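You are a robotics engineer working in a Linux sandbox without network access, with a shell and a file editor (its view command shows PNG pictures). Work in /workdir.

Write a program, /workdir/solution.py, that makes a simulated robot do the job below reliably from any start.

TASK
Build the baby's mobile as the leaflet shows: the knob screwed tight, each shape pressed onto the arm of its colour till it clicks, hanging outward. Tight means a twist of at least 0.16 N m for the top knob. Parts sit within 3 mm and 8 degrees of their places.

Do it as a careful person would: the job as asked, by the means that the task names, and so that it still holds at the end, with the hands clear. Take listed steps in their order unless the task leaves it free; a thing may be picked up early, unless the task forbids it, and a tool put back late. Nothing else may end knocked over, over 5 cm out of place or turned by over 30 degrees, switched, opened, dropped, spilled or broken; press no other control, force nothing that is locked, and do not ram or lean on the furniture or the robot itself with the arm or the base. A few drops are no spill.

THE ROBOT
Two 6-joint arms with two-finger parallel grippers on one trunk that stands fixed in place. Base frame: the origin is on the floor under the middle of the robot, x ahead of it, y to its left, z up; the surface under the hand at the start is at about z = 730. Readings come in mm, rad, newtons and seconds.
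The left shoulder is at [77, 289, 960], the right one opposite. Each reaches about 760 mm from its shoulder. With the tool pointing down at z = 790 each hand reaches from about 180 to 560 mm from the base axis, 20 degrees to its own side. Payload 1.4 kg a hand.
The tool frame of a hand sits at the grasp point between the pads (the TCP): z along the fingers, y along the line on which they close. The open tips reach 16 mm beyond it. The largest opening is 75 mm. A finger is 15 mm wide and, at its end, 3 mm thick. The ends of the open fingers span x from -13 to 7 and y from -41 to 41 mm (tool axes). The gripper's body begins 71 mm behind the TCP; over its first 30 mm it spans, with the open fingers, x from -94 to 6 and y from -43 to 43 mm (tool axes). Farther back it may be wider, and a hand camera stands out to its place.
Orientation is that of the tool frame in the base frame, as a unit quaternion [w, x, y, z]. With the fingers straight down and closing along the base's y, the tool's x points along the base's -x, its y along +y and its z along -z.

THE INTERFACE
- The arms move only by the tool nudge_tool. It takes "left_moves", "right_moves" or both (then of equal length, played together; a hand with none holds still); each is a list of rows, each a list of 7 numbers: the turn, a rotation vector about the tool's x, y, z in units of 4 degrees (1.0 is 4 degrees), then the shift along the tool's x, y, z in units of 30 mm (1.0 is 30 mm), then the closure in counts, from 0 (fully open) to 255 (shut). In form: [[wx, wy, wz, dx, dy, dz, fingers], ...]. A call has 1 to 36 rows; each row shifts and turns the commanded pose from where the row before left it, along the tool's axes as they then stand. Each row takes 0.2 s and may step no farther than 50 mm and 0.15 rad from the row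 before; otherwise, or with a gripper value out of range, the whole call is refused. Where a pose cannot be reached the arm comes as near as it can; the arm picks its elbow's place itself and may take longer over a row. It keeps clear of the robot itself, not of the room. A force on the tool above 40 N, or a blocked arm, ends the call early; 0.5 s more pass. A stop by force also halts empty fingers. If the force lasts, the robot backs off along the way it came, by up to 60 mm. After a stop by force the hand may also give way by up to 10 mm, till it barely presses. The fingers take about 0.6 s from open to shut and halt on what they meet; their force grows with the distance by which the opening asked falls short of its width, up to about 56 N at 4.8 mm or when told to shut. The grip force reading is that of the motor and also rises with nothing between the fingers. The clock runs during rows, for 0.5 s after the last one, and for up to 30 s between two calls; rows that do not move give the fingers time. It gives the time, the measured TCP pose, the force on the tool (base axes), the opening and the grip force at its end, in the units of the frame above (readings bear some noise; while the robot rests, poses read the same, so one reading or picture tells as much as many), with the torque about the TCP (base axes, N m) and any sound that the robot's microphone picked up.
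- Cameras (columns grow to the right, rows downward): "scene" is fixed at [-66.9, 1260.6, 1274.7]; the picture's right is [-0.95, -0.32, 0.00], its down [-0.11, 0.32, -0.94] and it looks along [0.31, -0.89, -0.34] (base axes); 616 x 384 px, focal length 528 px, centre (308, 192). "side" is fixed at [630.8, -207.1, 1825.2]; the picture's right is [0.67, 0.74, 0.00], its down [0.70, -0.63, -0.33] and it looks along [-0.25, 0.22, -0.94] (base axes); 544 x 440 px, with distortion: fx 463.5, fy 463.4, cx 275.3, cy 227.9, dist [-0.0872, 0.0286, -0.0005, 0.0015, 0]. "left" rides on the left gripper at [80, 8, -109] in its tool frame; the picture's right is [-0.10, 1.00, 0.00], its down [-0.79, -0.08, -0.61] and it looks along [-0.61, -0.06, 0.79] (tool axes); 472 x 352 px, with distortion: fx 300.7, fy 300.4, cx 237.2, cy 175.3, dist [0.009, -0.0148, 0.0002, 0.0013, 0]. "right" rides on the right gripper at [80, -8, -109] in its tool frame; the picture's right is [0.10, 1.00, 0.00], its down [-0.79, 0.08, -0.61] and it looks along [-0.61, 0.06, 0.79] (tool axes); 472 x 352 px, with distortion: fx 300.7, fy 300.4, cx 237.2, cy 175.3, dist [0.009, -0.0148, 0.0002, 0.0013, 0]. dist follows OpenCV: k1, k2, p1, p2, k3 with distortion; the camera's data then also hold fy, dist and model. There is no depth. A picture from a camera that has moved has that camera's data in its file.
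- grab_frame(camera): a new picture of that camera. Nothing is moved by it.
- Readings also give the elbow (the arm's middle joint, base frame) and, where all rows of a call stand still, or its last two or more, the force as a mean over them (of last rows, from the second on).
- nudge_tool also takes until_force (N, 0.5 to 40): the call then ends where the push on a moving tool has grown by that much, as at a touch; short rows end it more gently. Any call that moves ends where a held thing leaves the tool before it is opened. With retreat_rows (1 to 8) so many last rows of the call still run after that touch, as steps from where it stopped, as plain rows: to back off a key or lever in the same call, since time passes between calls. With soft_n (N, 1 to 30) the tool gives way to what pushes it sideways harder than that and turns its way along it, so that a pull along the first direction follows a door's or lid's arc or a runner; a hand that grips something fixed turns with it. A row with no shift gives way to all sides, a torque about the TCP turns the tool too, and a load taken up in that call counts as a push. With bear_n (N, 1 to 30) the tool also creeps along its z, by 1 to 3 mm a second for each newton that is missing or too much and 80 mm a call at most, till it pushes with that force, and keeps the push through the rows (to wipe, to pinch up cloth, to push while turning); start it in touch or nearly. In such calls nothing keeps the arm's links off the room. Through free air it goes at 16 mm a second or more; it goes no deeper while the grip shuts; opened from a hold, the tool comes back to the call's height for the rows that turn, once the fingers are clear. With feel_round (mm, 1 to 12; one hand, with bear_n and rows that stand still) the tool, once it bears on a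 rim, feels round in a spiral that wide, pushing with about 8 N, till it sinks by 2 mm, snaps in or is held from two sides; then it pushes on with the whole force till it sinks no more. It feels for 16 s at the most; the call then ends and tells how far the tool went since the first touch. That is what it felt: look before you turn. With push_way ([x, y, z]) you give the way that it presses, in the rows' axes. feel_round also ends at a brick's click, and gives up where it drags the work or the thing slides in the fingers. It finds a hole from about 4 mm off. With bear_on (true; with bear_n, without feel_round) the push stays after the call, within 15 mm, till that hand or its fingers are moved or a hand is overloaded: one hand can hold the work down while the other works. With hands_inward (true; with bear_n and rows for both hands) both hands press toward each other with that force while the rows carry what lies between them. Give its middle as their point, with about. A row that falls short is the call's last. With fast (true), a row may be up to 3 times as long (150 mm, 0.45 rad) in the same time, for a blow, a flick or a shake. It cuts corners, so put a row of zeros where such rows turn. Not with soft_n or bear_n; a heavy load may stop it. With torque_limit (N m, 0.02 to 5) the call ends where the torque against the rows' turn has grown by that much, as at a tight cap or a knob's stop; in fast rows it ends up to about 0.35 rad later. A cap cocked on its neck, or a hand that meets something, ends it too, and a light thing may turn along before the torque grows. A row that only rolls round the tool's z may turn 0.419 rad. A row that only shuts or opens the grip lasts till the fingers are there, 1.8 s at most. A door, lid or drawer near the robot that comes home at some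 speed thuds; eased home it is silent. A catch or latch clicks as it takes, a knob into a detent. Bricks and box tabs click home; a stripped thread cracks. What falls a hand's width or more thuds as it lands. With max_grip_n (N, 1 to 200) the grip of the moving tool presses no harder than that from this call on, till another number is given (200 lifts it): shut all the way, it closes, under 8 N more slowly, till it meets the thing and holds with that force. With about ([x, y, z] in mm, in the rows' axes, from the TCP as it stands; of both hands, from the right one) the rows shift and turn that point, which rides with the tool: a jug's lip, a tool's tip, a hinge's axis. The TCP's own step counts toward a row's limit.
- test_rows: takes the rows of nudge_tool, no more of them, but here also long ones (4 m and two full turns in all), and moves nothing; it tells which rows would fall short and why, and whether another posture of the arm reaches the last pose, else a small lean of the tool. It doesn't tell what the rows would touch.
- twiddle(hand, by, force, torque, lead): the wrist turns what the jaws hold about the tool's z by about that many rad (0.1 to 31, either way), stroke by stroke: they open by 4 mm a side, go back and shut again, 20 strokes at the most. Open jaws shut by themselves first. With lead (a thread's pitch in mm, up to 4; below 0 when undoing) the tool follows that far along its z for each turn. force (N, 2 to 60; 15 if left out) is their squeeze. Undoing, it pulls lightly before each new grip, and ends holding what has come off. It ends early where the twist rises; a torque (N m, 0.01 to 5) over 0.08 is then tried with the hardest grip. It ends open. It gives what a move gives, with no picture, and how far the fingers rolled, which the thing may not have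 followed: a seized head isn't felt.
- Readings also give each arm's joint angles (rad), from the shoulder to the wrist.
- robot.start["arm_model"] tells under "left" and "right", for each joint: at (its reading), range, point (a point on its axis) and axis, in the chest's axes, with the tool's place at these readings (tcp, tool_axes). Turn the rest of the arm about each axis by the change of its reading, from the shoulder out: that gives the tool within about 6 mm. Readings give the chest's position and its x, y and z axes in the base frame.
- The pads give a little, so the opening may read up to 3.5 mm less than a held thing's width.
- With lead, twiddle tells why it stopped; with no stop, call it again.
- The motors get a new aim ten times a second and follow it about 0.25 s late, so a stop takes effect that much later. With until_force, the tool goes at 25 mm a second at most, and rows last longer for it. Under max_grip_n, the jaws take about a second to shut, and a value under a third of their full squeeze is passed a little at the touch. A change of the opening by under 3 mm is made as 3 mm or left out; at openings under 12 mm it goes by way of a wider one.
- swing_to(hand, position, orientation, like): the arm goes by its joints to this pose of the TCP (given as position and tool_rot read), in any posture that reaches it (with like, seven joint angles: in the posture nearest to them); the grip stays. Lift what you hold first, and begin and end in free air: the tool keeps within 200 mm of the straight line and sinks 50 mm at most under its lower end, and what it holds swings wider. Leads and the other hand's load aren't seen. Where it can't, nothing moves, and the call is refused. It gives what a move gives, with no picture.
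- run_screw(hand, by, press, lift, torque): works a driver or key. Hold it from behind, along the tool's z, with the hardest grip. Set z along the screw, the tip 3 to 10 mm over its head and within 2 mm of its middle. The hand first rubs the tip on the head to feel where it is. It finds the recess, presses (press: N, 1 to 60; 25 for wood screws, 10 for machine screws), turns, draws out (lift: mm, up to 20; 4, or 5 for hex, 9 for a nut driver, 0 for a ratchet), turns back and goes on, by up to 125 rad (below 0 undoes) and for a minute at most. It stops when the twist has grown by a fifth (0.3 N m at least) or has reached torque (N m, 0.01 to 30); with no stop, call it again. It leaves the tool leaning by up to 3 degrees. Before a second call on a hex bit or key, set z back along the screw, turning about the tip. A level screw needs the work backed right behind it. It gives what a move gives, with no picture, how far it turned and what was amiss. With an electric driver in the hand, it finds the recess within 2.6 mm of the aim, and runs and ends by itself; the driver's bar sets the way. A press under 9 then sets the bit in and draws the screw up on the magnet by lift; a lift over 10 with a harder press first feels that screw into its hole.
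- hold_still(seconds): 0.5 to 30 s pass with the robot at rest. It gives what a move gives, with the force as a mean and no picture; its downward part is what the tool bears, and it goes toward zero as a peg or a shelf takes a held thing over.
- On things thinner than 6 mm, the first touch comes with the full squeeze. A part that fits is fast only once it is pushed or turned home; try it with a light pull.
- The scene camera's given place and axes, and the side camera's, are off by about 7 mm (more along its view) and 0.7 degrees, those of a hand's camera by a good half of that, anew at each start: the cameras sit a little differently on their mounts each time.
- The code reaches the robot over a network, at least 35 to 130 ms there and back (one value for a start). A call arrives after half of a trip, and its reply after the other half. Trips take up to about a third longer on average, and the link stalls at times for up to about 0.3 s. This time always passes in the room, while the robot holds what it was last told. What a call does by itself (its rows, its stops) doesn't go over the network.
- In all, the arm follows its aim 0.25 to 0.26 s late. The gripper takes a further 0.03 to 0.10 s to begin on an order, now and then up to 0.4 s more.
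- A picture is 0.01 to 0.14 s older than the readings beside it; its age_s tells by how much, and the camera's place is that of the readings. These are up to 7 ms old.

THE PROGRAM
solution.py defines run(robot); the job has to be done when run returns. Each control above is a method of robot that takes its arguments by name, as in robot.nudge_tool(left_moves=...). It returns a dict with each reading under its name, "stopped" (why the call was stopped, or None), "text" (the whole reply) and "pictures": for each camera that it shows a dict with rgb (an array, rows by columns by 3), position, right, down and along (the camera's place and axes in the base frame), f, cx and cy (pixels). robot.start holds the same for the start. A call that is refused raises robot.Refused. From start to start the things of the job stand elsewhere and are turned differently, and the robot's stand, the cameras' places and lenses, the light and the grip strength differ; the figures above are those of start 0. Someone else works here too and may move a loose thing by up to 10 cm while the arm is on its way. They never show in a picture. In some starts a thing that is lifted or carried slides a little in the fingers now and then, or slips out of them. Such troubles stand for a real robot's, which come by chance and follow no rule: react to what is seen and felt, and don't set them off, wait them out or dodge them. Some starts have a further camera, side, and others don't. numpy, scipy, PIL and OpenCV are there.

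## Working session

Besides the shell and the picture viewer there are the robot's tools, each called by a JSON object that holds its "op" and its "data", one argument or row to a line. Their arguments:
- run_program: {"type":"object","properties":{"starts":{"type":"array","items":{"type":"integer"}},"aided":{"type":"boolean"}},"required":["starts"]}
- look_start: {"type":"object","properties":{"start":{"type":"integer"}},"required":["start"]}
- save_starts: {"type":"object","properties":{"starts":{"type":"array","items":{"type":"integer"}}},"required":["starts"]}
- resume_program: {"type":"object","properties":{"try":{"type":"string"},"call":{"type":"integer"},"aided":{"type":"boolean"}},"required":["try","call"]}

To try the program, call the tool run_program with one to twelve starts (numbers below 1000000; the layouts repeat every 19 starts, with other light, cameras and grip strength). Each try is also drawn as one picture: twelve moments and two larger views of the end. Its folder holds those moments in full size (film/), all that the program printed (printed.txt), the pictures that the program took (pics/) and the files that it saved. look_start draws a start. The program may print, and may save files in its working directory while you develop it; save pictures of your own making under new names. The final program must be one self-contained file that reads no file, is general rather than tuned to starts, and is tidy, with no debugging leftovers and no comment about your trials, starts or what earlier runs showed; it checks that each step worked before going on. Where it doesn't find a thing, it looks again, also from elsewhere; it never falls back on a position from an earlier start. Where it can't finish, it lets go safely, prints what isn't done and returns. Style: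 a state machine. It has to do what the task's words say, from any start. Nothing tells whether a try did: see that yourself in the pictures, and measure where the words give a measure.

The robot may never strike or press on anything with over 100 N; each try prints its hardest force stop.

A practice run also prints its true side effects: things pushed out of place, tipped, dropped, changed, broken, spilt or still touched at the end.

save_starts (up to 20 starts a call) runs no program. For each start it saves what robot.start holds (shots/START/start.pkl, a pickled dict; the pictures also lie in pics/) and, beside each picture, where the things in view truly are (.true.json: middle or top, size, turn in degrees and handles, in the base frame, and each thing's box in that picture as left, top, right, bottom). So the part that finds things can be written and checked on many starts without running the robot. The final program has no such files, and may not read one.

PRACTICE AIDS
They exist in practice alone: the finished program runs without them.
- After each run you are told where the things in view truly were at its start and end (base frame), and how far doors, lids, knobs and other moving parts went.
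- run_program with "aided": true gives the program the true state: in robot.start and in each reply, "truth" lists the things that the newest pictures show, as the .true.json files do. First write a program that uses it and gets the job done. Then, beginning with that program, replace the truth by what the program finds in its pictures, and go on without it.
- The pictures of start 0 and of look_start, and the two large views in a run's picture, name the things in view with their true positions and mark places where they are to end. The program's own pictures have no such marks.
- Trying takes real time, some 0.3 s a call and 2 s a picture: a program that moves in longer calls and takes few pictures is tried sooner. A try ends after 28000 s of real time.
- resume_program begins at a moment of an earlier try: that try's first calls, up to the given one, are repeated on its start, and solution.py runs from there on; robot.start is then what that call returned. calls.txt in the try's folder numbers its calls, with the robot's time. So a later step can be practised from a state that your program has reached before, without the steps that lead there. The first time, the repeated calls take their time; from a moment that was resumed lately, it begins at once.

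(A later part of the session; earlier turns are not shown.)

View /workdir/v/a.png

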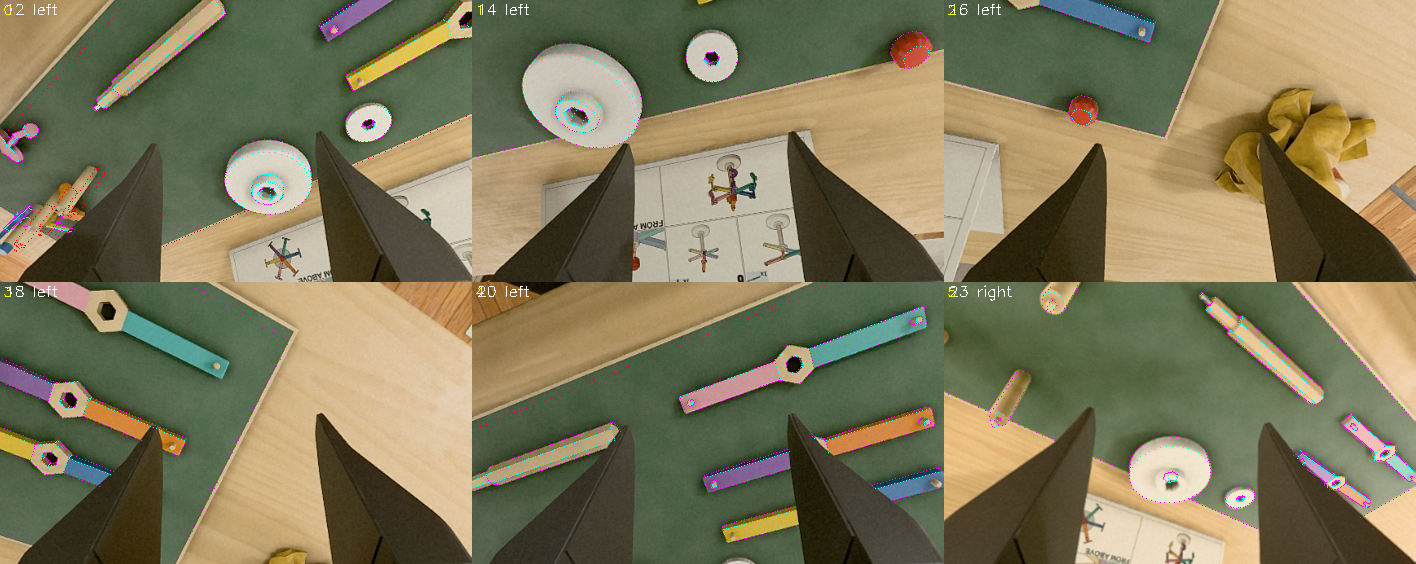

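```bash
cd /workdir && python3 - <<'E'
p='src/e_vis.py';s=open(p).read()
old=s[s.index("            away, step = between(pose, guess), np.zeros(6)\n"):s.index("        counted = outline.lengths")]
new='''            away, step, swell = between(pose, guess), np.zeros(6), 0.0
            for scale in (1.0, 0.6, 0.45):
                weights = trust / (1 + ((offset - slopes @ step - swell * outline.outer) / (scale * reach)) ** 2)
                # Blur swells or shrinks the whole silhouette alike, which must not be taken for a change of distance.
                swelling = weights * outline.outer / (weights @ outline.outer + 1 / SWELL ** 2)
                weighted = slopes * weights[:, None] - np.outer(swelling, (weights * outline.outer) @ slopes)
                information = weighted.T @ slopes
                step = np.linalg.solve(information + stiffness, weighted.T @ offset - stiffness @ away)
                swell = swelling @ (offset - slopes @ step)
            guess, offset = guess @ untwist(step), offset - slopes @ step
'''
s=s.replace(old,new).replace("-slopes.T @ (weights * offset), support","-weighted.T @ offset, support").replace("GAMMA = 1.0\n","GAMMA = 1.0\nSWELL = 0.35\n")
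s=s.replace("        away = between(pose, guess)\n        return Match","        away = between(pose, guess)\n        self.swell = swell\n        return Match")
old=s[s.index("    points = carried(pose, MODELS[name].verts)\n    level"):s.index("    if name in SHAPES or not level")]
new='''    model, to_board = MODELS[name], inverse(world.pose("board")) @ pose
    inside = (BOARD_HALF - np.abs(carried(to_board, np.vstack([model.mass_centre, model.shell]))[:, :2])).min(1)
    level = inside[0] > 12 or inside.max() < -8
'''
s=s.replace(old,new)
s=s.replace('''        elif name in PARTS and match.share > 0.25''','''        elif name == "board":
            self.realign()
        elif name in PARTS and match.share > 0.25''')
s=s.replace('''    def on_plane(self''','''    def realign(self):
        """Seeks the board supposing that less is known of the arm's errors than the world holds."""
        trial = copy.deepcopy(self.world)
        trial.distrust(self.side)
        pose = trial.relative(self.camera, "board")
        match = self.picture.match(MODELS["board"], pose, trial.doubt(self.camera, "board"), self.screens("board", pose))
        if convincing(match, 0.72) and match.length > 250:
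            self.world.distrust(self.side)
            self.take("board", match)

    def on_plane(self''')
open(p,'w').write(s)
p='src/a_head.py';s=open(p).read()
s=s.replace("from collections import namedtuple","import copy\nfrom collections import namedtuple")
open(p,'w').write(s)
p='src/d_est.py';s=open(p).read()
s=s.replace('''            base_spread = np.diag(np.array([9, 4, 6, 0.3 * DEGREE, 0.5 * DEGREE, 0.3 * DEGREE]) ** 2)
            self.reset((side, "base"), frame((0, 0, -2.5), LEFT * -0.7 * DEGREE), base_spread)
            self.reset((side, "offset"), np.zeros(6), np.diag((np.array([0.7, 0.9, 1.2, 2.3, 2.3, 2.3]) * DEGREE) ** 2))
''','''            self.reset((side, "base"), frame((0, 0, -2.5), LEFT * -0.7 * DEGREE), BASE_ERROR)
            self.reset((side, "offset"), np.zeros(6), JOINT_ERROR)
''')
s=s.replace('''SLACK = spread(''','''BASE_ERROR = np.diag(np.array([9, 4, 6, 0.3 * DEGREE, 0.5 * DEGREE, 0.3 * DEGREE]) ** 2)
JOINT_ERROR = np.diag((np.array([0.7, 0.9, 1.2, 2.3, 2.3, 2.3]) * DEGREE) ** 2)
SLACK = spread(''')
s=s.replace('''    def read(self, side''','''    def distrust(self, side):
        self.loosen((side, "base"), 0.2 * BASE_ERROR)
        self.loosen((side, "offset"), 0.2 * JOINT_ERROR)

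    def read(self, side''')
open(p,'w').write(s)
E
cat >> dev/replay.py <<'E'
for side in SIDES: print(side,twist(w.value[side,'base'])*[1,1,1,57,57,57],w.value[side,'offset']*57,w.value[side,'sag']*57)
E
for r in 010_start0 008_start3 ; do dev/r.sh dev/replay.py $r 32; done; dev/r.sh dev/replay.py 008_start7 32 foot,board | cut -c1-230
```

```text
  slip mast [-0.07  0.07 14.38 -0.   -0.    0.  ] s0.90 f0.85 c1.00 x1 L296 sh0.66 s1.00 f1.00 c1.00 x0 L273 sh0.62
leaflet [-22  -3  -1]; foot [-1 -1  1]; mast [0 0 0]; disc [ 2 -1  0]; knob [ 1 -1  1]; yellow/blue arm [ 2 -1  1]; pink/teal arm [2 1 1]; orange/purple arm [2 1 1]; cloud [-3  0  1]; fish [-3  0  2]; moon [-3  0  1]; star [-1 -2  1]; heart [-1  1  0]; sun [-2  1  0] | unknown [] [[533. 655. 730.]
 [554. 702. 730.]]
left [ 1.69  1.88 -5.37 -0.24 -1.15  0.14] [-0.77  0.14 -0.18  1.47  0.81 -0.73] [0.   0.04 0.05 0.62 1.2  0.  ]
right [27.34 -0.52 -4.76 -0.12 -0.82  0.11] [ 0.59 -0.67  0.55  3.66 -2.53  0.54] [0.   0.04 0.08 0.82 1.07 0.  ]
leaflet [-19  -1  -3]; foot [0 0 1]; mast [0 1 0]; disc [ 2 -1  0]; knob [1 0 1]; yellow/blue arm [2 0 1]; pink/teal arm [2 1 1]; orange/purple arm [2 0 1]; cloud [-3  1  1]; fish [-3  0  1]; star [-4 -4  5]; heart [-2  0  0]; sun [-2  0  0] | unknown ['moon'] [[570. 740. 730.]]
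left [ 4.08  0.36 -4.29 -0.07 -0.76 -0.01] [ 0.03  0.18 -0.43  0.45 -1.72 -1.7 ] [0.   0.02 0.03 0.61 1.1  0.  ]
right [ 0.22 -0.29 -3.44 -0.1  -1.05 -0.02] [-0.09  0.44 -0.31  0.78  0.76 -0.38] [0.   0.03 0.02 0.63 1.18 0.  ]
10 left foot [-14   7   0] [('board', 's0.89 f0.77 c1.00 x2 L414 sh0.16'), ('foot', 's0.96 f0.98 c0.91 x3 L238 sh0.89')]
10 right foot [ 1 -1  0] [('board', 's0.61 f0.73 c0.89 x9 L1049 sh0.56'), ('foot', 's0.86 f1.00 c0.77 x3 L262 sh0.83')]
12 left foot [ 1 -1  0] [('board', 's0.97 f0.92 c0.82 x17 L742 sh0.34'), ('foot', 's0.99 f1.00 c0.82 x1 L341 sh1.00')]
14 left foot [ 1 -1  0] [('board', 's1.00 f1.00 c1.00 x0 L308 sh0.11'), ('foot', 's0.98 f0.99 c0.80 x1 L422 sh1.00')]
16 left foot [ 1 -1  0]; mast [0 4 2]; disc [ 1 -1  0]; knob [ 3 -1  1]; yellow/blue arm [2 0 0]; orange/purple arm [2 0 0]; cloud [-2  0  0]; fish [ 2 -2 -3]; star [-1 -1  0]; heart [-1  0  0] [('board', 's1.00 f0.96 c1.00 x0 L27
18 left foot [ 1 -1  0]; mast [0 4 2]; disc [ 1 -1  0]; knob [ 3 -1  1]; yellow/blue arm [2 0 1]; orange/purple arm [2 0 1]; cloud [-2  0  0]; fish [ 2 -2 -3]; star [-1 -1  0]; heart [-1  0  0] [('board', 's1.00 f1.00 c1.00 x1 L27
20 left foot [ 1 -1  0]; mast [0 4 2]; disc [ 1 -1  0]; knob [ 3 -1  0]; yellow/blue arm [2 0 1]; pink/teal arm [2 0 0]; orange/purple arm [2 0 0]; cloud [-2  0  0]; fish [ 2 -2 -3]; star [-1 -1  0]; heart [-1  0  0] [('board', 's
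23 right foot [ 1 -1  1] [('board', 's0.84 f0.83 c0.86 x9 L721 sh0.31'), ('foot', 's0.89 f1.00 c0.82 x7 L312 sh1.00')]
25 right foot [ 1 -1  1] [('foot', 's0.90 f1.00 c0.81 x3 L405 sh1.00')]
27 right leaflet [-20  -2  -1]; foot [ 1 -1  1]; mast [-1  3  1]; disc [ 1 -1  0]; knob [ 3 -1  1]; yellow/blue arm [2 0 1]; pink/teal arm [2 0 1]; orange/purple arm [2 0 1]; cloud [-2  0  0]; fish [-2 -1  2]; moon [-1 -3  1]; sta
29 right leaflet [-20  -2  -1]; foot [ 1 -1  1]; mast [-1  3  1]; disc [ 1 -1  0]; knob [ 3 -1  1]; yellow/blue arm [2 0 1]; pink/teal arm [2 1 1]; orange/purple arm [2 0 1]; cloud [-2  0  0]; fish [-2 -1  2]; moon [-1 -3  1]; sta
31 right leaflet [-20  -2  -1]; foot [ 1 -1  1]; mast [-1  3  1]; disc [ 1 -1  0]; knob [ 3 -1  1]; yellow/blue arm [2 0 1]; pink/teal arm [1 1 1]; orange/purple arm [2 0 1]; cloud [-2  0  0]; fish [-2 -1  2]; moon [-1 -3  1]; sta
leaflet [-20  -2  -1]; foot [ 1 -1  1]; mast [-1  3  1]; disc [ 1 -1  0]; knob [ 3 -1  1]; yellow/blue arm [2 0 1]; pink/teal arm [1 1 1]; orange/purple arm [2 0 1]; cloud [-2  0  0]; fish [-2 -1  2]; moon [-1 -3  1]; star [-1 -1 
 [545. 616. 730.]]
left [ 7.85  1.4  -5.7  -0.1  -1.13 -0.03] [ 0.14  0.29 -0.39  0.97 -0.03 -2.7 ] [0.   0.04 0.03 0.55 1.19 0.  ]
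right [24.11  1.94 -3.93 -0.26 -1.22  0.04] [ 0.24  0.12  0.47  3.47 -0.1  -3.93] [0.   0.04 0.09 0.59 1.2  0.  ]
```

```bash
cd /workdir && sed -i 's/BASE_ERROR = np.diag(np.array(\[9, 4, 6,/BASE_ERROR = np.diag(np.array([14, 4, 6,/' src/d_est.py && cat > /tmp/x.py <<'E'
import collections
for GAMMA in (1.0,2.2):
  S=collections.defaultdict(list)
  for r in ['010_start0','008_start3','008_start7']:
    P=pics_of(r);w=job_of(r,32).world
    for k in list(P)[2:14]:
        s=sight_of(P[k],w);s.study()
        for n in s.matches:
            m=s.compare(n)
            if m and m.length>150 and m.support>.7: S[kind(n)].append(s.picture.swell)
  print(GAMMA,{n:(len(v),round(np.mean(v),2),round(np.std(v),2)) for n,v in S.items()})
GAMMA=1.0
P=pics_of('010_start0');w=job_of('010_start0',32).world;ims=[]
for k,c in ((25,(160,0,330,120)),(31,(180,150,350,270))):
    s=sight_of(P[k],w);s.study();ims.append(overlay(s,4,crop=c,names=['board']))
mont(ims,'v/a.png',2)
E
dev/r.sh /tmp/x.py | sed 's/np.float64//g'
```

```text
1.0 {'board': (32, (0.17), (0.2)), 'arm': (34, (-0.07), (0.08)), 'mast': (14, (0.03), (0.1)), 'foot': (17, (-0.15), (0.09)), 'shape': (43, (0.08), (0.09)), 'leaflet': (12, (-0.18), (0.15)), 'disc': (6, (-0.12), (0.05))}
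2.2 {'board': (33, (0.23), (0.21)), 'arm': (32, (-0.26), (0.11)), 'mast': (14, (-0.14), (0.05)), 'foot': (17, (-0.31), (0.1)), 'shape': (43, (-0.09), (0.07)), 'leaflet': (12, (-0.22), (0.14)), 'disc': (6, (-0.31), (0.05))}
```

View /workdir/v/a.png

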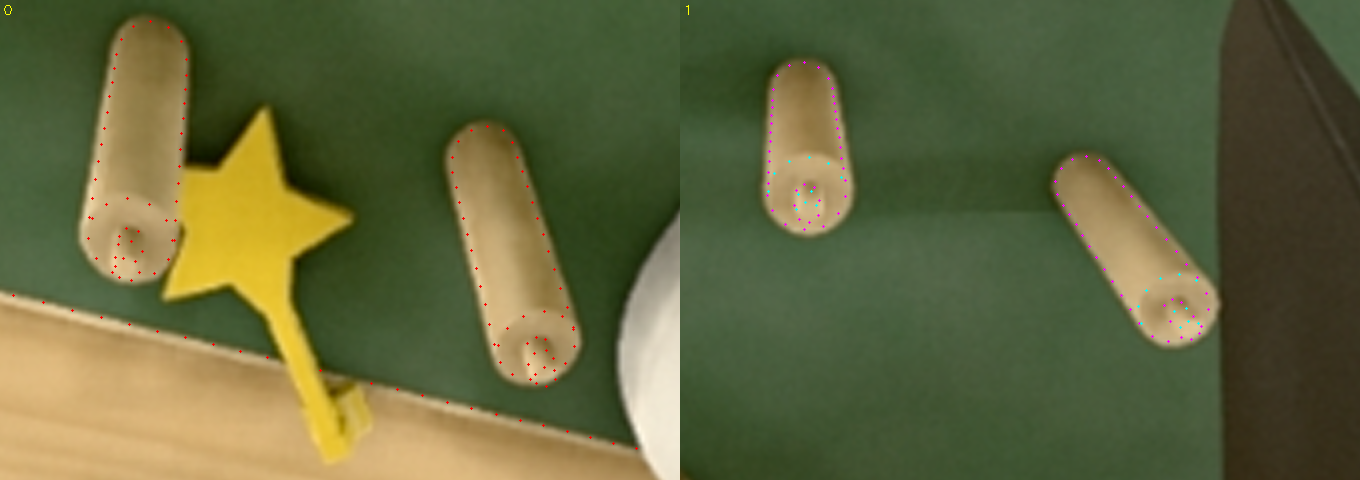

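```bash
cd /workdir && python3 - <<'E'
p='src/e_vis.py';s=open(p).read()
s=s.replace("GAMMA = 1.0\nSWELL = 0.35\n","SWELL = 0.3  # pixels\n").replace("255 * self.rgb ** GAMMA","255 * self.rgb").replace("        self.swell = swell\n","")
open(p,'w').write(s)
p='src/c_mesh.py';s=open(p).read()
s=s.replace("cylinder(8.1, 0, POST_HEIGHT)","cylinder(9, 0, POST_HEIGHT)")
open(p,'w').write(s)
p='src/i_job.py';s=open(p).read()
i=s.index("    def observe(self")
s=s[:i]+'''    def observe(self, hand, point, weak=None):
        """Looks at a point with the other hand, across a direction in which its place is least sure."""
        other = hand.other
        other.open()
        toward = unit((SHOULDERS[other.side] - point) * (1, 1, 0))
        joints = other.vantage(point, (150, 240), unit(0.8 * UP + toward), 65, [] if weak is None else [weak])
        if joints is not None:
            other.travel(joints, polite=True)
        return other.look()

    def tool_over_seat(self, height):
        world, parent = self.world, self.seats(self.part)[0]
        return world.pose(parent) @ shift(z=height) @ self.seat_pose @ inverse(world.value[self.part])

    def misfit(self):
        return between(self.seat_pose, self.world.relative(self.seats(self.part)[0], self.part)) * (1, 1, 1, 57.3, 57.3, 57.3)

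    def weakest(self):
        """The level direction in which the part's place over its seat is least sure, and the deviation in it."""
        turn = self.world.pose(self.part)[:2, :3]
        values, vectors = np.linalg.eigh(turn @ self.world.doubt(self.seats(self.part)[0], self.part)[:3, :3] @ turn.T)
        return np.append(vectors[:, 1], 0), np.sqrt(values[1])

    def seat(self):
        world, name, plan, hand = self.world, self.part, self.plan, self.hand
        parent, seats, rise = self.seats(name)
        self.seat_pose = min(seats, key=lambda each: norm(between(world.pose(parent) @ each, plan.goal)[3:]))
        hand.travel(world.joints_for(hand.side, self.tool_over_seat(rise + 5)))
        hand.look()
        log('rel', self.misfit(), self.weakest())
        self.observe(hand, carried(world.pose(parent) @ self.seat_pose, UP * rise), self.weakest()[0])
        log('rel', self.misfit(), self.weakest())
        return "insert"

    def align(self, height):
        hand = self.hand
        hand.line(self.tool_over_seat(height), 6)
        for attempt in range(4):
            error = hand.settle(self.tool_over_seat(height), self.world.value[self.part][:3, 3], 0.6, 0.7, 4)
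            hand.look()
            weak, doubt = self.weakest()
            if doubt > 0.45 and attempt == 0:
                self.observe(hand, self.world.pose(self.part)[:3, 3], weak)
            else:
                hand.other.look()
            log('align', error, self.misfit(), self.weakest())
            if norm(self.misfit()[:2]) < 0.7:
                break

    def insert(self):
        return None
'''
open(p,'w').write(s)
E
cat > dev/x1.py <<'E'
EXP_AT=lambda j:j.state=='insert'
def experiment(j):
    h=j.hand;j.align(SOCKET_DEPTH+4)
    for k in range(12):
        z=SOCKET_DEPTH-4*k
        h.line(j.tool_over_seat(z),4,free=False);m=j.misfit();log('z',z,m,h.force)
        if m[2]-z>9: break
    h.other.look();log(j.misfit(),errors(j.world,['mast']),DEV.truth[TRUE['mast']])
    h.line(j.tool_over_seat(j.misfit()[2]),4,free=False)
    h.open(36);j.world.attach('mast','foot',spread(1,2,1.5,2));h.line(h.pose@shift(z=-45));h.other.look();log(j.misfit(),DEV.truth[TRUE['mast']])
E
./mk.py dev/x1.py
```

```text
(no output)
```

{"op": "run_program", "data": {
  "starts": [0],
  "aided": true
}}

```text
start 0: the program ran to its end; ended at 123 s after 87 calls; force stops 0; side effects: none; picture: runs/011_start0/film.png
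truly, at the start (base frame, mm): weighted foot middle [526.0, -32.0, 760.0], turned 119.0 degrees; mobile mast middle [321.0, 73.0, 749.0], turned 115.0 degrees; hub disc middle [568.0, 287.0, 743.0], turned 164.0 degrees; yellow and blue arm middle [479.0, 359.0, 748.0], turned -92.0 degrees; pink and teal arm middle [354.0, 442.0, 748.0], turned 92.0 degrees; orange and purple arm middle [414.0, 360.0, 748.0], turned 88.0 degrees; top knob middle [543.0, 172.0, 751.0], turned -19.0 degrees; yellow hanging star middle [555.0, -188.0, 745.0], turned -141.0 degrees; blue hanging cloud middle [370.0, -313.0, 799.0], turned -2.0 degrees; pink hanging heart middle [280.0, -216.0, 744.0], turned 178.0 degrees; teal hanging fish middle [500.0, -318.0, 800.0], turned -2.0 degrees; orange hanging sun middle [285.0, -321.0, 745.0], turned -6.0 degrees; purple hanging moon middle [419.0, -409.0, 752.0], turned -92.0 degrees; green project board middle [421.0, 70.0, 782.0], turned -92.0 degrees
truly, at the end (base frame, mm): weighted foot middle [421.0, 23.0, 760.0], turned 138.0 degrees; mobile mast middle [421.0, 23.0, 856.0], turned 18.0 degrees; hub disc middle [568.0, 287.0, 743.0], turned 164.0 degrees; yellow and blue arm middle [479.0, 359.0, 748.0], turned -92.0 degrees; pink and teal arm middle [354.0, 442.0, 748.0], turned 92.0 degrees; orange and purple arm middle [414.0, 360.0, 748.0], turned 88.0 degrees; top knob middle [543.0, 172.0, 751.0], turned -19.0 degrees; yellow hanging star middle [555.0, -188.0, 745.0], turned -141.0 degrees; blue hanging cloud middle [370.0, -313.0, 799.0], turned -2.0 degrees; pink hanging heart middle [280.0, -216.0, 744.0], turned 178.0 degrees; teal hanging fish middle [500.0, -318.0, 800.0], turned -2.0 degrees; orange hanging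 sun middle [285.0, -321.0, 745.0], turned -6.0 degrees; purple hanging moon middle [419.0, -409.0, 752.0], turned -92.0 degrees; green project board middle [421.0, 70.0, 782.0], turned -92.0 degrees; baby mobile leaflet middle [761.0, -35.0, 863.0], turned -92.0 degrees
calls 87 clock 123 real 109 cpu 15
```

```bash
cd /workdir && sed -n '17,$p' runs/011_start0/log.txt | cut -c1-220
```

```text
[32 48s] == pick foot real 40
[35 56s] look#35 right 0.1s board:1.00/1 foot:0.93/2 knob:0.95/2 disc:0.83/1
[37 57s] look#37 right 0.1s board:1.00/1 foot:0.90/5 knob:0.91/0 disc:0.82/1
[38 58s] err [0.51 0.54 0.53]
[42 63s] err [-1.22 -0.88 -1.05] [6.1 4.  5.4]
[43 63s] look#43 right 0.1s board:1.00/1 foot:0.95/1 knob:0.86/2
[43 63s] before grip [-1.94  0.35 -1.15  0.    0.01  0.  ]
[44 64s] gripped 39.9 44.4 [-3.05 -2.12  1.99]
[46 66s] look#46 right 0.3s knob:0.97/0 foot:0.90/0
[46 66s] lifted 39.9 [ 6.   3.5 -8.6] pinch [1.62 0.03 7.74] [-1.56  0.89 -1.13  0.01  0.01  0.01] [ -0.   -12.19  -3.6   -7.88   1.38  -6.84]
[46 66s] == lay foot real 54
[48 70s] look#48 right 0.2s board:1.00/14 foot:0.92/0 mast:1.00/7 orange:0.76/6 pink:0.96/5 knob:1.00/25
[49 72s] err [ 0.43  0.19 -2.68] [-0.5  0.3 -5.3]
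[50 73s] down [-3.61 -2.19 -1.89] [-7.1 -6.7  0.4]
[53 76s] look#53 right 0.2s board:1.00/3 mast:1.00/4 disc:0.92/1 knob:0.97/7 pink:0.98/0 foot:0.93/9
[53 76s] foot [0 1 0] [  0.    -0.     1.   739.07]
[53 76s] == choose foot real 64
[53 76s] == prepare mast real 64
[53 76s] plan left 1.0410720523074601 23.2 [ 0.  0. 95.] z at pick [ 0.01  0.26 -0.97] at goal [ 0.91  0.33 -0.26] [426.03  28.93 751.07]
[53 76s] == pick mast real 65
[57 89s] look#57 left 0.1s board:1.00/1 mast:0.99/1 foot:0.81/3
[59 91s] look#59 left 0.1s board:1.00/0 foot:0.65/2 mast:0.99/1
[61 93s] err [-0.09  0.49  0.53]
[64 96s] err [-0.31  0.11  0.16] [-0.3  0.3 -0.7]
[65 96s] look#65 left 0.1s foot:0.78/4 mast:1.00/7
[65 96s] before grip [ 0.28  0.02  0.19  0.   -0.    0.  ]
[66 98s] gripped 21.8 23.2 [ 2.13 -3.08  0.08]
[68 100s] look#68 left 0.1s board:1.00/1 foot:0.94/1 mast:1.00/0
[68 100s] lifted 21.8 [ 2.4 -2.4 -2.5] pinch [0.06 0.   8.72] [ 0.54 -0.52  0.27  0.01  0.    0.  ] [ 0.87  1.12 -8.6  11.93  1.6   5.75]
[68 100s] == seat mast real 82
[70 107s] look#70 left 0.0s mast:0.94/1
[70 107s] rel [ 0.41 -2.31 48.71 -0.69 -0.12 -0.26] (array([-0.18,  0.98,  0.  ]), np.float64(1.4556920594559704))
[72 108s] look#72 right 0.2s board:0.97/1 cloud:0.94/0 sun:1.00/0 heart:0.99/1 fish:0.96/0 moon:0.93/0 star:0.83/0
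[72 108s] rel [ 0.5  -2.29 48.71 -0.69 -0.12 -0.26] (array([-0.18,  0.98,  0.  ]), np.float64(1.4554732508069639))
[76 112s] look#76 left 0.0s mast:0.92/1
[77 112s] look#77 right 0.2s board:0.97/0 cloud:0.90/0 fish:0.94/0 heart:0.97/0 star:0.84/0 moon:0.88/0 sun:1.00/0
[77 112s] align [-0.09  0.11 -0.4 ] [ 0.02  0.18 34.4  -0.1   0.18  0.08] (array([-0.24,  0.97,  0.  ]), np.float64(1.5054879598061517))
[78 114s] z 30.0 [-0.38 -0.46 30.01 -0.09  0.18  0.08] [-1.  -0.3  1.6]
[79 115s] z 26.0 [-1.6   1.35 27.97  0.49  0.26  0.26] [-1.8 -0.1  4.2]
[80 116s] z 22.0 [-1.98  2.88 27.71  1.37  0.22  0.72] [-2.8  0.2  6.8]
[81 117s] z 18.0 [-3.14  5.5  26.99  2.18  0.36  1.31] [-2.3 -0.2  8.4]
[82 118s] z 14.0 [-3.49  7.45 26.23  2.91  0.27  1.77] [-3.9  3.9  8.8]
[83 118s] look#83 right 0.2s board:0.94/1 cloud:0.92/0 fish:0.93/0 heart:0.98/1 star:0.80/1 moon:0.88/0 sun:0.99/1
[83 118s] [-3.5   7.45 26.23  2.91  0.27  1.77] mast [ 0 -1 -2] {'name': 'mobile mast', 'centre': [423.0, 27.0, 884.0], 'size': [20.0, 23.0, 210.0], 'yaw': 20.0, 'tilt': 1, 'foot_top_z': [779.0, 990.0]}
[87 123s] look#87 right 0.2s board:0.94/1 cloud:0.90/0 fish:0.96/0 heart:0.98/1 star:0.81/0 moon:0.87/0 sun:0.98/0
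[87 123s] [ 0.1   3.07 27.05  0.74 -0.47  0.7 ] {'name': 'mobile mast', 'centre': [421.0, 23.0, 856.0], 'size': [20.0, 23.0, 210.0], 'yaw': 18.0, 'tilt': 0, 'foot_top_z': [751.0, 961.0]}
[87 123s] foot [0 0 0]; mast [ 1  1 27]; disc [ 2 -1  0]; knob [2 1 0]; yellow/blue arm [ 2 -1  1]; pink/teal arm [2 1 1]; orange/purple arm [2 1 1]; cloud [-2 -1  0]; fish [-2  0  0]; moon [-3  0  0]; star [-1 -1  0]; h
```

```bash
cd /workdir && cat > /tmp/x.py <<'E'
def rp(o,side):
    q=o[side+'_tool_rot'];return frame(o[side+'_position'],Rotation.from_quat([*q[1:],q[0]]).as_matrix())
for r,st in (('011_start0',0),('008_start3',3),('008_start7',7)):
    C=pickle.load(open(rundir(r)+'/calls.pkl','rb'));S=pickle.load(open(f'shots/{st}/start.pkl','rb'));cmd={s:rp(S,s) for s in SIDES};D=[]
    for n,name,kw,o in C:
        for s in SIDES:
            if s+'_moves' in kw:
                for row in kw[s+'_moves']: cmd[s]=cmd[s]@frame(np.array(row[3:6])*30,np.array(row[:3])*4*DEGREE)
                q=arm_joints(s,rp(o,s));p,a,T=arm_chain(s,q);F=np.array(o[s+'_force']);M=np.array(o[s+'_wrist_torque'])
                tau=np.cross(a,T[:3,3]-p)@F/1000+a@M;D.append([n,*(arm_joints(s,cmd[s])-q),*tau])
    D=np.array(D)
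    print(r,[(np.polyfit(D[:,1+j],-D[:,7+j],1).round(2).tolist(),round(np.corrcoef(D[:,1+j],-D[:,7+j])[0,1],2).item()) for j in range(6)])
    if st==0: print((D[-12:]*([1]+[1000]*6+[1]*6)).round(2))
E
dev/r.sh /tmp/x.py
```

```text
011_start0 [([31.23, 0.0], 0.16), ([121.9, 0.02], 0.61), ([2.7, 0.04], 0.01), ([16.25, -0.0], 0.22), ([11.04, -0.02], 0.54), ([3.86, -0.0], 0.39)]
[[ 71.    -4.76   0.29  -5.2    6.86  -9.11   3.89   0.14   0.04   0.1    0.01  -0.02  -0.03]
 [ 73.     1.41   5.46   3.14 -24.31  23.57 -12.82   0.07  -0.79  -0.72  -0.24   0.08   0.  ]
 [ 74.     0.31   2.21   0.06 -11.36  18.02  -6.61  -0.95   0.01   1.13   0.56   0.48  -0.2 ]
 [ 75.     0.11  -4.45   5.5  -16.17  13.81 -10.04   0.78  -0.02  -0.52  -0.22  -0.39   0.06]
 [ 78.     0.43   2.61   5.21 -22.64  15.31 -12.18   0.51  -0.55  -0.28  -0.03  -0.03  -0.09]
 [ 79.     0.21   5.07  -0.82  -2.41   8.    -0.93   0.57  -1.55  -0.81  -0.18   0.21  -0.05]
 [ 80.    -0.44   9.67  -2.28   3.93 -22.82  16.53   0.75  -2.42  -1.15  -0.18   0.51  -0.19]
 [ 81.    -1.61   9.52  -1.91  24.51 -38.32  18.08   0.77  -3.15  -1.79  -0.44   0.65  -0.14]
 [ 82.    -1.79  12.3    2.77  28.62 -49.77  16.36  -0.26  -2.99  -0.58   0.06   1.25  -0.3 ]
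 [ 84.     1.82  -8.25   0.12  13.75  -6.44   0.52  -0.93   1.36   0.66   0.08  -0.12   0.1 ]
 [ 85.     2.17  -7.58   4.89   0.14  -7.74  -4.44   0.1    1.35   0.55   0.07  -0.46   0.14]
 [ 86.     2.64  -1.27 -15.23  46.55  19.26  39.13  -0.21   0.84   0.32  -0.02  -0.39   0.05]]
008_start3 [([10.61, -0.06], 0.14), ([-45.92, -0.37], -0.36), ([11.64, -0.25], 0.04), ([154.54, -0.66], 0.78), ([8.33, 0.02], 0.48), ([5.42, -0.01], 0.69)]
008_start7 [([-9.26, -0.07], -0.13), ([-48.61, -0.09], -0.56), ([52.97, 0.23], 0.31), ([47.69, -0.24], 0.33), ([4.76, 0.03], 0.3), ([3.28, -0.01], 0.47)]
```

```bash
cd /workdir && python3 - <<'E'
p='src/g_move.py';s=open(p).read()
i=s.index("    def vantage(self")
s=s[:i]+'''    def vantage(self, targets, distances, direction=UP, within=60, avoid=(), through=()):
        """Joint readings from which the camera has a clear view of some points, or None.

        The view comes from near one direction and across those to avoid. The things named in through may be in its way.
        """
        world, targets = self.world, np.atleast_2d(targets)
        ways = RANDOM.normal(size=(40000, 3))
        ways /= norm(ways, axis=1, keepdims=True)
        ways = ways[ways @ unit(direction) > np.cos(within * DEGREE)][:6000]
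        rolls = np.cross(ways, RANDOM.normal(size=ways.shape))
        rolls /= norm(rolls, axis=1, keepdims=True)
        lengths = RANDOM.uniform(*distances, len(ways))
        eyes = np.tile(np.eye(4), (len(ways), 1, 1))
        eyes[:, :3] = np.stack([rolls, np.cross(rolls, ways), -ways, targets.mean(0) + ways * lengths[:, None]], 2)
        tools = eyes @ spin(AHEAD, VIEW_RISE) @ inverse(world.value[self.side, "camera"])
        joints = world.rough_joints(self.side, tools)
        cost = (posture_cost(joints) + np.abs(np.nan_to_num(joints) - self.joints) @ LEVERS / 1500
                + 1.5 * lengths / distances[0] + np.arccos(ways @ unit(direction)) / (within * DEGREE))
        for way in avoid:
            cost += 4 * np.maximum(0, np.abs(ways @ unit(way)) - 0.35)
        obstacles, screens = Obstacles(world, self.side), Obstacles(world, self.side, dict.fromkeys(through))
        order = np.argsort(cost)[:np.isfinite(cost).sum()]
        order = order[obstacles.roomy(tools[order], self.opening)]
        for k in order[:400]:
            lines = np.linspace(targets, eyes[k, :3, 3], 40)[3:-4].reshape(-1, 3)
            if screens.tree.query(lines, distance_upper_bound=8)[0].min() > 7 and screens.off_fixed(lines).min() > 5:
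                if obstacles.spare(joints[k], self.opening, np.array([20, 20, 22, 20])) > 0:
                    return world.joints_for(self.side, tools[k])
        return None
'''
s=s.replace('''PARKED = np''','''STIFFNESS = np.array([300.0, 300.0, 300.0, 24.0, 24.0, 10.0])  # N m for each rad
VIEW_RISE = -17  # degrees by which a camera looks past its target, so that the fingers don't hide it
PARKED = np''')
s=s.replace('''    def settle(self''','''    def pushing(self, pose, force, point=(0, 0, 0)):
        """The command with which the tool, held up at this true pose, pushes with a force at a point of its frame."""
        joints = self.world.joints_for(self.side, pose)
        if leeway(joints) < -0.03:
            raise Setback(f"out of the {self.side} hand's reach")
        points, axes, tool = self.world.chain(self.side, joints)
        torques = np.cross(axes, carried(tool, np.asarray(point, float)) - points) @ force / 1000
        return tool_pose(self.side, joints + self.droop + torques / STIFFNESS)

    def settle(self''')
open(p,'w').write(s)
p='src/f_plan.py';s=open(p).read()
s=s.replace('''    def gaps(self, joints''','''    def roomy(self, tools, opening):
        """A quick and rough test of many poses of the tool: whether the gripper may be clear there."""
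        balls = np.array([(0, opening / 2, 8, 22), (0, -opening / 2, 8, 22), (-15, 0, -35, 40), (-44, 0, -85, 62),
                          (-44, 0, -165, 52), (66, 0, -114, 34)])
        centres = (balls[:, :3] @ tools[:, :3, :3].transpose(0, 2, 1) + tools[:, None, :3, 3]).reshape(-1, 3)
        room = np.minimum(self.tree.query(centres, distance_upper_bound=70)[0], self.off_ground(centres))
        return (np.minimum(room, self.off_fixed(centres)).reshape(-1, len(balls)) > balls[:, 3]).all(1)

    def gaps(self, joints''')
open(p,'w').write(s)
p='src/i_job.py';s=open(p).read()
s=s.replace("joints = other.vantage(point, (150, 240), unit(0.8 * UP + toward), 65, [] if weak is None else [weak])",
"joints = other.vantage(point, (150, 280), unit(0.8 * UP + toward), 70, [] if weak is None else [weak], (self.part, self.seats(self.part)[0]))\n        log('vantage', joints)")
open(p,'w').write(s)
E
cat > dev/x1.py <<'E'
EXP_AT=lambda j:j.state=='insert'
def experiment(j):
    h=j.hand;j.align(SOCKET_DEPTH+4);tip=j.world.value['mast'][:3,3]
    z=SOCKET_DEPTH+2
    for k in range(10):
        h.glide(h.pushing(j.tool_over_seat(z-2),-4*UP,tip),3);m=j.misfit();h.other.look();log('z',z,m,j.misfit(),h.force,DEV.truth[TRUE['mast']]['centre'])
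        z=max(m[2],0)
        if z<1: break
    h.line(j.tool_over_seat(j.misfit()[2]),4,free=False)
    h.open(36);j.world.attach('mast','foot',spread(1,2,1.5,2));h.line(h.pose@shift(z=-45));h.other.look();log(j.misfit(),DEV.truth[TRUE['mast']])
    j.done.append('mast');j.state='choose'
E
cat > /tmp/x.py <<'E'
j=job_of('011_start0',70);h=j.hands['right'];t=time.time()
p=j.world.pose('mast')[:3,3]
for weak in (AHEAD,LEFT):
    q=h.vantage(p,(150,280),unit(.8*UP+unit((SHOULDERS['right']-p)*(1,1,0))),70,[weak],('mast','foot'));print(q,(j.world.chain('right',q)[2]@camera_mount('right'))[:3,3]-p,time.time()-t)
E
dev/r.sh /tmp/x.py; ./mk.py -r 011 68 dev/x1.py
```

```text
resume runs/011_start0 68Traceback (most recent call last):
  File "/tmp/t_x.py_3050.py", line 1841, in <module>
    q=h.vantage(p,(150,280),unit(.8*UP+unit((SHOULDERS['right']-p)*(1,1,0))),70,[weak],('mast','foot'));print(q,(j.world.chain('right',q)[2]@camera_mount('right'))[:3,3]-p,time.time()-t)
                                                                                                                 ~~~~~~~~~~~~~^^^^^^^^^^^
  File "/tmp/t_x.py_3050.py", line 502, in chain
    points, axes, tool = arm_chain(side, joints + self.bend(side, joints))
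                                                  ~~~~~~~~~^^^^^^^^^^^^^^
  File "/tmp/t_x.py_3050.py", line 488, in bend
    return self.value[side, "offset"] + self.value[side, "sag"] * weight_torques(side, joints)
                                                                  ~~~~~~~~~~~~~~^^^^^^^^^^^^^^
  File "/tmp/t_x.py_3050.py", line 160, in weight_torques
    points, axes, tool = arm_chain(side, joints)
                         ~~~~~~~~~^^^^^^^^^^^^^^
  File "/tmp/t_x.py_3050.py", line 115, in arm_chain
    out = np.array([np.cos(joints[0]), -sign * np.sin(joints[0]), 0])
                           ~~~~~~^^^
TypeError: 'NoneType' object is not subscriptable
```

{"op": "resume_program", "data": {
  "try": "runs/011_start0",
  "call": 68,
  "aided": true
}}

```text
start 0: the program ran to its end; ended at 139 s after 35 calls; force stops 0; side effects: none; picture: runs/012_start0/film.png
truly, at the start (base frame, mm): weighted foot middle [526.0, -32.0, 760.0], turned 119.0 degrees; mobile mast middle [321.0, 73.0, 749.0], turned 115.0 degrees; hub disc middle [568.0, 287.0, 743.0], turned 164.0 degrees; yellow and blue arm middle [479.0, 359.0, 748.0], turned -92.0 degrees; pink and teal arm middle [354.0, 442.0, 748.0], turned 92.0 degrees; orange and purple arm middle [414.0, 360.0, 748.0], turned 88.0 degrees; top knob middle [543.0, 172.0, 751.0], turned -19.0 degrees; yellow hanging star middle [555.0, -188.0, 745.0], turned -141.0 degrees; blue hanging cloud middle [370.0, -313.0, 799.0], turned -2.0 degrees; pink hanging heart middle [280.0, -216.0, 744.0], turned 178.0 degrees; teal hanging fish middle [500.0, -318.0, 800.0], turned -2.0 degrees; orange hanging sun middle [285.0, -321.0, 745.0], turned -6.0 degrees; purple hanging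 moon middle [419.0, -409.0, 752.0], turned -92.0 degrees; green project board middle [421.0, 70.0, 782.0], turned -92.0 degrees
truly, at the end (base frame, mm): weighted foot middle [421.0, 23.0, 760.0], turned 138.0 degrees; mobile mast middle [421.0, 24.0, 856.0], turned 18.0 degrees; hub disc middle [568.0, 287.0, 743.0], turned 164.0 degrees; yellow and blue arm middle [479.0, 359.0, 748.0], turned -92.0 degrees; pink and teal arm middle [354.0, 442.0, 748.0], turned 92.0 degrees; orange and purple arm middle [414.0, 360.0, 748.0], turned 88.0 degrees; top knob middle [543.0, 172.0, 751.0], turned -19.0 degrees; yellow hanging star middle [555.0, -188.0, 745.0], turned -141.0 degrees; blue hanging cloud middle [370.0, -313.0, 799.0], turned -2.0 degrees; pink hanging heart middle [280.0, -216.0, 744.0], turned 178.0 degrees; teal hanging fish middle [500.0, -318.0, 800.0], turned -2.0 degrees; orange hanging sun middle [285.0, -321.0, 745.0], turned -6.0 degrees; purple hanging moon middle [419.0, -409.0, 752.0], turned -92.0 degrees; green project board middle [421.0, 70.0, 782.0], turned -92.0 degrees; baby mobile leaflet middle [761.0, -35.0, 863.0], turned -92.0 degrees
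calls 103 clock 139 real 50 cpu 4
```

```bash
cd /workdir && ls runs | tail -2; cut -c1-220 runs/012*/log.txt
```

```text
011_start0
012_start0
[68 0s] == seat mast real 0
[70 106s] look#70 left 0.0s mast:0.85/0
[70 106s] rel [ 0.48 -1.75 49.07 -0.96  0.12 -0.03] (array([-0.15,  0.99,  0.  ]), np.float64(1.4495379315446137))
[71 108s] vantage [0.42 1.12 0.91 1.23 1.04 1.37]
[73 114s] look#73 right 0.1s board:1.00/1 foot:0.92/4 mast:0.98/2
[73 114s] rel [ 0.96 -0.22 48.94 -0.52 -0.22  0.03] (array([-0.7 ,  0.72,  0.  ]), np.float64(0.3323815798190564))
[77 118s] look#77 left 0.0s mast:0.94/1
[77 118s] vantage [0.34 0.83 1.4  0.87 0.92 1.39]
[79 120s] look#79 right 0.1s board:1.00/6 foot:0.90/9 knob:0.90/1 mast:0.97/1
[79 120s] align [ 0.09  0.16 -0.02] [-0.27 -0.33 34.5  -0.14  0.02 -0.14] (array([-0.13,  0.99,  0.  ]), np.float64(0.4005238600313745))
[81 122s] look#81 right 0.1s board:1.00/1 foot:0.91/1 knob:0.93/1 mast:0.96/8
[81 122s] z 32.0 [-0.08 -1.23 28.48 -0.31  0.03 -0.23] [-0.75 -0.9  28.87 -0.24  0.09 -0.27] [-0.1  3.5  1.9] [420.0, 24.0, 884.0]
[83 124s] look#83 right 0.1s board:1.00/0 foot:0.87/0 knob:0.90/0 mast:0.98/0
[83 124s] z 28.4762520382576 [ 0.39 -0.24 25.37 -0.06 -0.17 -0.06] [ 0.34 -0.36 25.26 -0.03 -0.16 -0.07] [-1.1  2.3  2.1] [420.0, 24.0, 880.0]
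[85 125s] look#85 right 0.1s board:1.00/0 foot:0.83/0 knob:0.90/0 mast:0.99/1
[85 125s] z 25.36603126764612 [ 0.2  -0.75 21.56 -0.19 -0.2   0.08] [ 0.14 -0.62 21.57 -0.13 -0.21  0.07] [-0.7  0.1  1.4] [420.0, 24.0, 877.0]
[87 126s] look#87 right 0.1s board:1.00/0 foot:0.86/0 knob:0.90/0 mast:0.95/0
[87 126s] z 21.560532497096005 [ 0.3  -0.48 18.05 -0.16 -0.14 -0.02] [ 0.27 -0.61 17.99 -0.14 -0.16 -0.  ] [ 0.  -0.4  2.4] [420.0, 24.0, 873.0]
[89 128s] look#89 right 0.1s board:1.00/0 foot:0.85/0 knob:0.90/0 mast:0.99/0
[89 128s] z 18.05007562770288 [ 0.07 -0.65 14.88 -0.17 -0.1  -0.09] [ 0.01 -0.74 14.83 -0.15 -0.13 -0.08] [ 0.3 -0.7  2.8] [420.0, 24.0, 870.0]
[91 129s] look#91 right 0.1s board:1.00/0 foot:0.84/0 knob:0.90/0 mast:0.98/1
[91 129s] z 14.875219421237148 [ 0.23 -0.86 11.33 -0.15 -0.13 -0.08] [ 0.18 -0.77 11.29 -0.15 -0.13 -0.03] [-0.6  0.2  2.2] [420.0, 24.0, 866.0]
[93 130s] look#93 right 0.1s board:1.00/0 foot:0.88/0 knob:0.90/0 mast:0.94/2
[93 130s] z 11.328388172116888 [ 0.18 -0.55  8.11 -0.16 -0.11  0.13] [ 0.14 -0.81  8.06 -0.14 -0.12  0.13] [ 0.3 -0.7  2.6] [420.0, 24.0, 863.0]
[95 132s] look#95 right 0.1s board:1.00/0 foot:0.89/0 knob:0.93/0 mast:0.95/2
[95 132s] z 8.107168872179045 [ 0.36 -1.12  4.83 -0.13 -0.14 -0.03] [ 0.19 -0.86  4.79 -0.12 -0.15  0.  ] [ 1.3 -0.5  2.7] [420.0, 24.0, 860.0]
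[97 133s] look#97 right 0.1s board:1.00/0 foot:0.81/0 knob:0.95/0 mast:0.96/0
[97 133s] z 4.826745067669435 [ 0.33 -0.81  1.01 -0.13 -0.13  0.16] [ 0.14 -0.86  0.97 -0.1  -0.14  0.16] [0.2 0.5 4.2] [420.0, 24.0, 856.0]
[99 134s] look#99 right 0.1s board:1.00/0 foot:0.84/0 knob:0.90/0 mast:0.93/14
[99 134s] z 1.009066960850305 [-1.39  0.24  0.39  0.36  0.25  0.45] [-0.92 -0.67  0.34  0.27  0.24  0.45] [-1.7  0.7  7.7] [420.0, 23.0, 856.0]
[103 139s] look#103 right 0.1s board:1.00/0 foot:0.77/1 knob:0.85/1 mast:0.96/3
[103 139s] [-0.72 -0.34  1.7   0.03 -0.02  0.29] {'name': 'mobile mast', 'centre': [421.0, 24.0, 856.0], 'size': [20.0, 23.0, 210.0], 'yaw': 18.0, 'tilt': 0, 'foot_top_z': [751.0, 961.0]}
[103 139s] foot [0 1 0]; mast [0 0 2]; disc [ 2 -1  0]; knob [1 0 1]; yellow/blue arm [ 2 -1  1]; pink/teal arm [2 1 1]; orange/purple arm [2 1 1]; cloud [-2 -1  0]; fish [-2  0  0]; moon [-3  0  0]; star [-1 -1  0]; hea
```

```bash
cd /workdir && python3 - <<'E'
p='src/i_job.py';s=open(p).read()
i=s.index("    def insert(self")
s=s[:i]+'''    def mouth(self):
        return self.world.value[self.part][:3, 3]

    def push_home(self, entry):
        hand, height, stalls = self.hand, entry + 2, 0
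        while height > 0.8 and stalls < 2:
            ahead = 2 if height > entry - 5 else min(8, height)
            hand.glide(hand.pushing(self.tool_over_seat(height - ahead), -4 * UP, self.mouth()), 3)
            reached = self.misfit()[2]
            log('push', self.misfit(), hand.force)
            stalls, height = stalls + 1 if reached > height - 1 else 0, reached
        return height

    def insert(self):
        world, name, hand = self.world, self.part, self.hand
        parent = self.seats(name)[0]
        entry = SOCKET_DEPTH if name == "mast" else SPIGOT_TOP - self.seat_pose[2, 3]
        for attempt in range(5):
            self.align(entry + 3.5)
            if self.push_home(entry) < 2.5:
                break
        else:
            return None
        hand.line(self.tool_over_seat(self.misfit()[2]), 4, free=False)
        hand.open(self.plan.width + 2 * FINGER_PLAY + 4)
        world.add(name, parent, self.seat_pose, spread(0.2, 2, 0.7, 1.5))
        hand.line(hand.pose @ shift(z=-BACK_OFF))
        hand.look()
        hand.other.look()
        log('seated', self.misfit())
        self.done.append(name)
        return "choose"
'''
open(p,'w').write(s)
E
cat > /tmp/x.py <<'E'
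j=job_of('011_start0',70);h=j.hands['right'];t=time.time()
p=j.world.pose('mast')[:3,3]
import inspect
_r=Obstacles.roomy
def r(self,t,o): x=_r(self,t,o);print('ik',len(t),'roomy',x.sum());return x
Obstacles.roomy=r
_s=Obstacles.gaps
def g(self,*a): x=_s(self,*a);print(x.round(),end='');return x
Obstacles.gaps=g
for weak in (AHEAD,LEFT):
    q=h.vantage(p,(150,280),unit(.8*UP+unit((SHOULDERS['right']-p)*(1,1,0))),70,[weak],('mast','foot'));print(q,time.time()-t)
E
dev/r.sh /tmp/x.py | cut -c1-600
cat > dev/x1.py <<'E'
EXP_AT=lambda j:j.part=='yellow/blue arm'
E
./mk.py -r 012 103 dev/x1.py
```

```text
ik 1821 roomy 45
[ 61.  -1. -32.  60.][ 41.   8. -22.  60.][ 75.  -7. -76.  60.][ 87.  -5. -76.  60.][ 95.  -5. -20.  60.][50.  6. 10. 60.][ 95.   9. -33.  60.][ 76.  -2. -70.  60.][29. 13.  6. 60.][ 72.  -4. -45.  60.][ 93.   3. -12.  60.][122.   4. -28.  60.][85.  4. 13. 60.][ 73.   3. -45.  60.][107.   4. -27.  60.][ 78.  21. -20.  60.][105.  16. -17.  60.][51.  5.  7. 60.][68.  5. -4. 60.][47. 13. 11. 60.][96. 12. -1. 60.][116. -15. -39.  60.][ 56.   9. -26.  60.][ 98.  12. -31.  60.][48. 13. 11. 60.][106.   6. -21.  60.][48.  3.  5. 60.][ 75.  -3. -20.  60.][49.  7.  6. 60.][ 61.  -1. -42.  60.][ 84.  -3.
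ik 1838 roomy 43
[ 39.   6. -23.  60.][ 49.   8. -34.  60.][ 51.   3. -34.  60.][ 47.   6. -30.  60.][ 81.   5. -64.  60.][ 88.   3. -45.  60.][ 76.  -6. -64.  60.][106.   9. -17.  60.][ 57.   5. -34.  60.][ 66.  -7. -26.  60.][ 78.   7. -49.  60.][ 66.  13. -26.  60.][ 64.  -4. -27.  60.][117. -14. -28.  60.][ 62.   7. -13.  60.][127.  -1. -31.  60.][42. 12.  8. 60.][ 70.  -5. -69.  60.][109.   9. -35.  60.][ 92.  -1. -19.  60.][50. 17.  9. 60.][115.   9. -29.  60.][ 63.   3. -35.  60.][ 94.  -1. -11.  60.][63.  8. 10. 60.][117.   0.   0.  60.][113.   0.  -1.  60.][84.  5.  2. 60.][79.  6.  2. 60.][103.  15. 
resume runs/012_start0 103
```

```bash
cd /workdir && sed -i 's/other.vantage(point, (150, 280)/other.vantage(point, (170, 380)/' src/i_job.py && sed -i 's/(150,280)/(170,380)/; s/print(x.round(),end=..);//' /tmp/x.py && dev/r.sh /tmp/x.py | cut -c1-300; ./mk.py -r 012 103 dev/x1.py
```

```text
ik 1676 roomy 74
[ 1.8   0.58  1.58  0.86  2.63 -0.91] 0.1293644905090332
ik 1719 roomy 87
[ 1.8   0.52  1.71  0.71  2.63 -1.1 ] 0.2315828800201416
resume runs/012_start0 103
```

{"op": "resume_program", "data": {
  "try": "runs/012_start0",
  "call": 103,
  "aided": true
}}

```text
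start 0: the program ran to its end; ended at 139 s after 0 calls; force stops 0; side effects: none; picture: runs/013_start0/film.png
truly, at the start (base frame, mm): weighted foot middle [526.0, -32.0, 760.0], turned 119.0 degrees; mobile mast middle [321.0, 73.0, 749.0], turned 115.0 degrees; hub disc middle [568.0, 287.0, 743.0], turned 164.0 degrees; yellow and blue arm middle [479.0, 359.0, 748.0], turned -92.0 degrees; pink and teal arm middle [354.0, 442.0, 748.0], turned 92.0 degrees; orange and purple arm middle [414.0, 360.0, 748.0], turned 88.0 degrees; top knob middle [543.0, 172.0, 751.0], turned -19.0 degrees; yellow hanging star middle [555.0, -188.0, 745.0], turned -141.0 degrees; blue hanging cloud middle [370.0, -313.0, 799.0], turned -2.0 degrees; pink hanging heart middle [280.0, -216.0, 744.0], turned 178.0 degrees; teal hanging fish middle [500.0, -318.0, 800.0], turned -2.0 degrees; orange hanging sun middle [285.0, -321.0, 745.0], turned -6.0 degrees; purple hanging moon middle [419.0, -409.0, 752.0], turned -92.0 degrees; green project board middle [421.0, 70.0, 782.0], turned -92.0 degrees
truly, at the end (base frame, mm): weighted foot middle [421.0, 23.0, 760.0], turned 138.0 degrees; mobile mast middle [421.0, 24.0, 856.0], turned 18.0 degrees; hub disc middle [568.0, 287.0, 743.0], turned 164.0 degrees; yellow and blue arm middle [479.0, 359.0, 748.0], turned -92.0 degrees; pink and teal arm middle [354.0, 442.0, 748.0], turned 92.0 degrees; orange and purple arm middle [414.0, 360.0, 748.0], turned 88.0 degrees; top knob middle [543.0, 172.0, 751.0], turned -19.0 degrees; yellow hanging star middle [555.0, -188.0, 745.0], turned -141.0 degrees; blue hanging cloud middle [370.0, -313.0, 799.0], turned -2.0 degrees; pink hanging heart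 middle [280.0, -216.0, 744.0], turned 178.0 degrees; teal hanging fish middle [500.0, -318.0, 800.0], turned -2.0 degrees; orange hanging sun middle [285.0, -321.0, 745.0], turned -6.0 degrees; purple hanging moon middle [419.0, -409.0, 752.0], turned -92.0 degrees; green project board middle [421.0, 70.0, 782.0], turned -92.0 degrees; baby mobile leaflet middle [761.0, -35.0, 863.0], turned -92.0 degrees
[103 0s] Traceback (most recent call last):
  File "solution.py", line 1828, in run
    job.step();cks[DEV.n]=dumps(job)
    ~~~~~~~~^^
  File "solution.py", line 1549, in step
    self.state = getattr(self, self.state)()
                 ~~~~~~~~~~~~~~~~~~~~~~~~~^^
  File "solution.py", line 1627, in prepare
    log('plan', self.plan.side, self.plan.cost, self.plan.width, self.plan.pinch, 'z at pick', (start @ self.plan.grasp)[:3, 2], 'at goal', (self.plan.goal @ self.plan.grasp)[:3, 2], self.plan.goal[:3, 3])
                ^^^^^^^^^^^^^^
AttributeError: 'NoneType' object has no attribute 'side'

calls 103 clock 0 real 1 cpu 1
```

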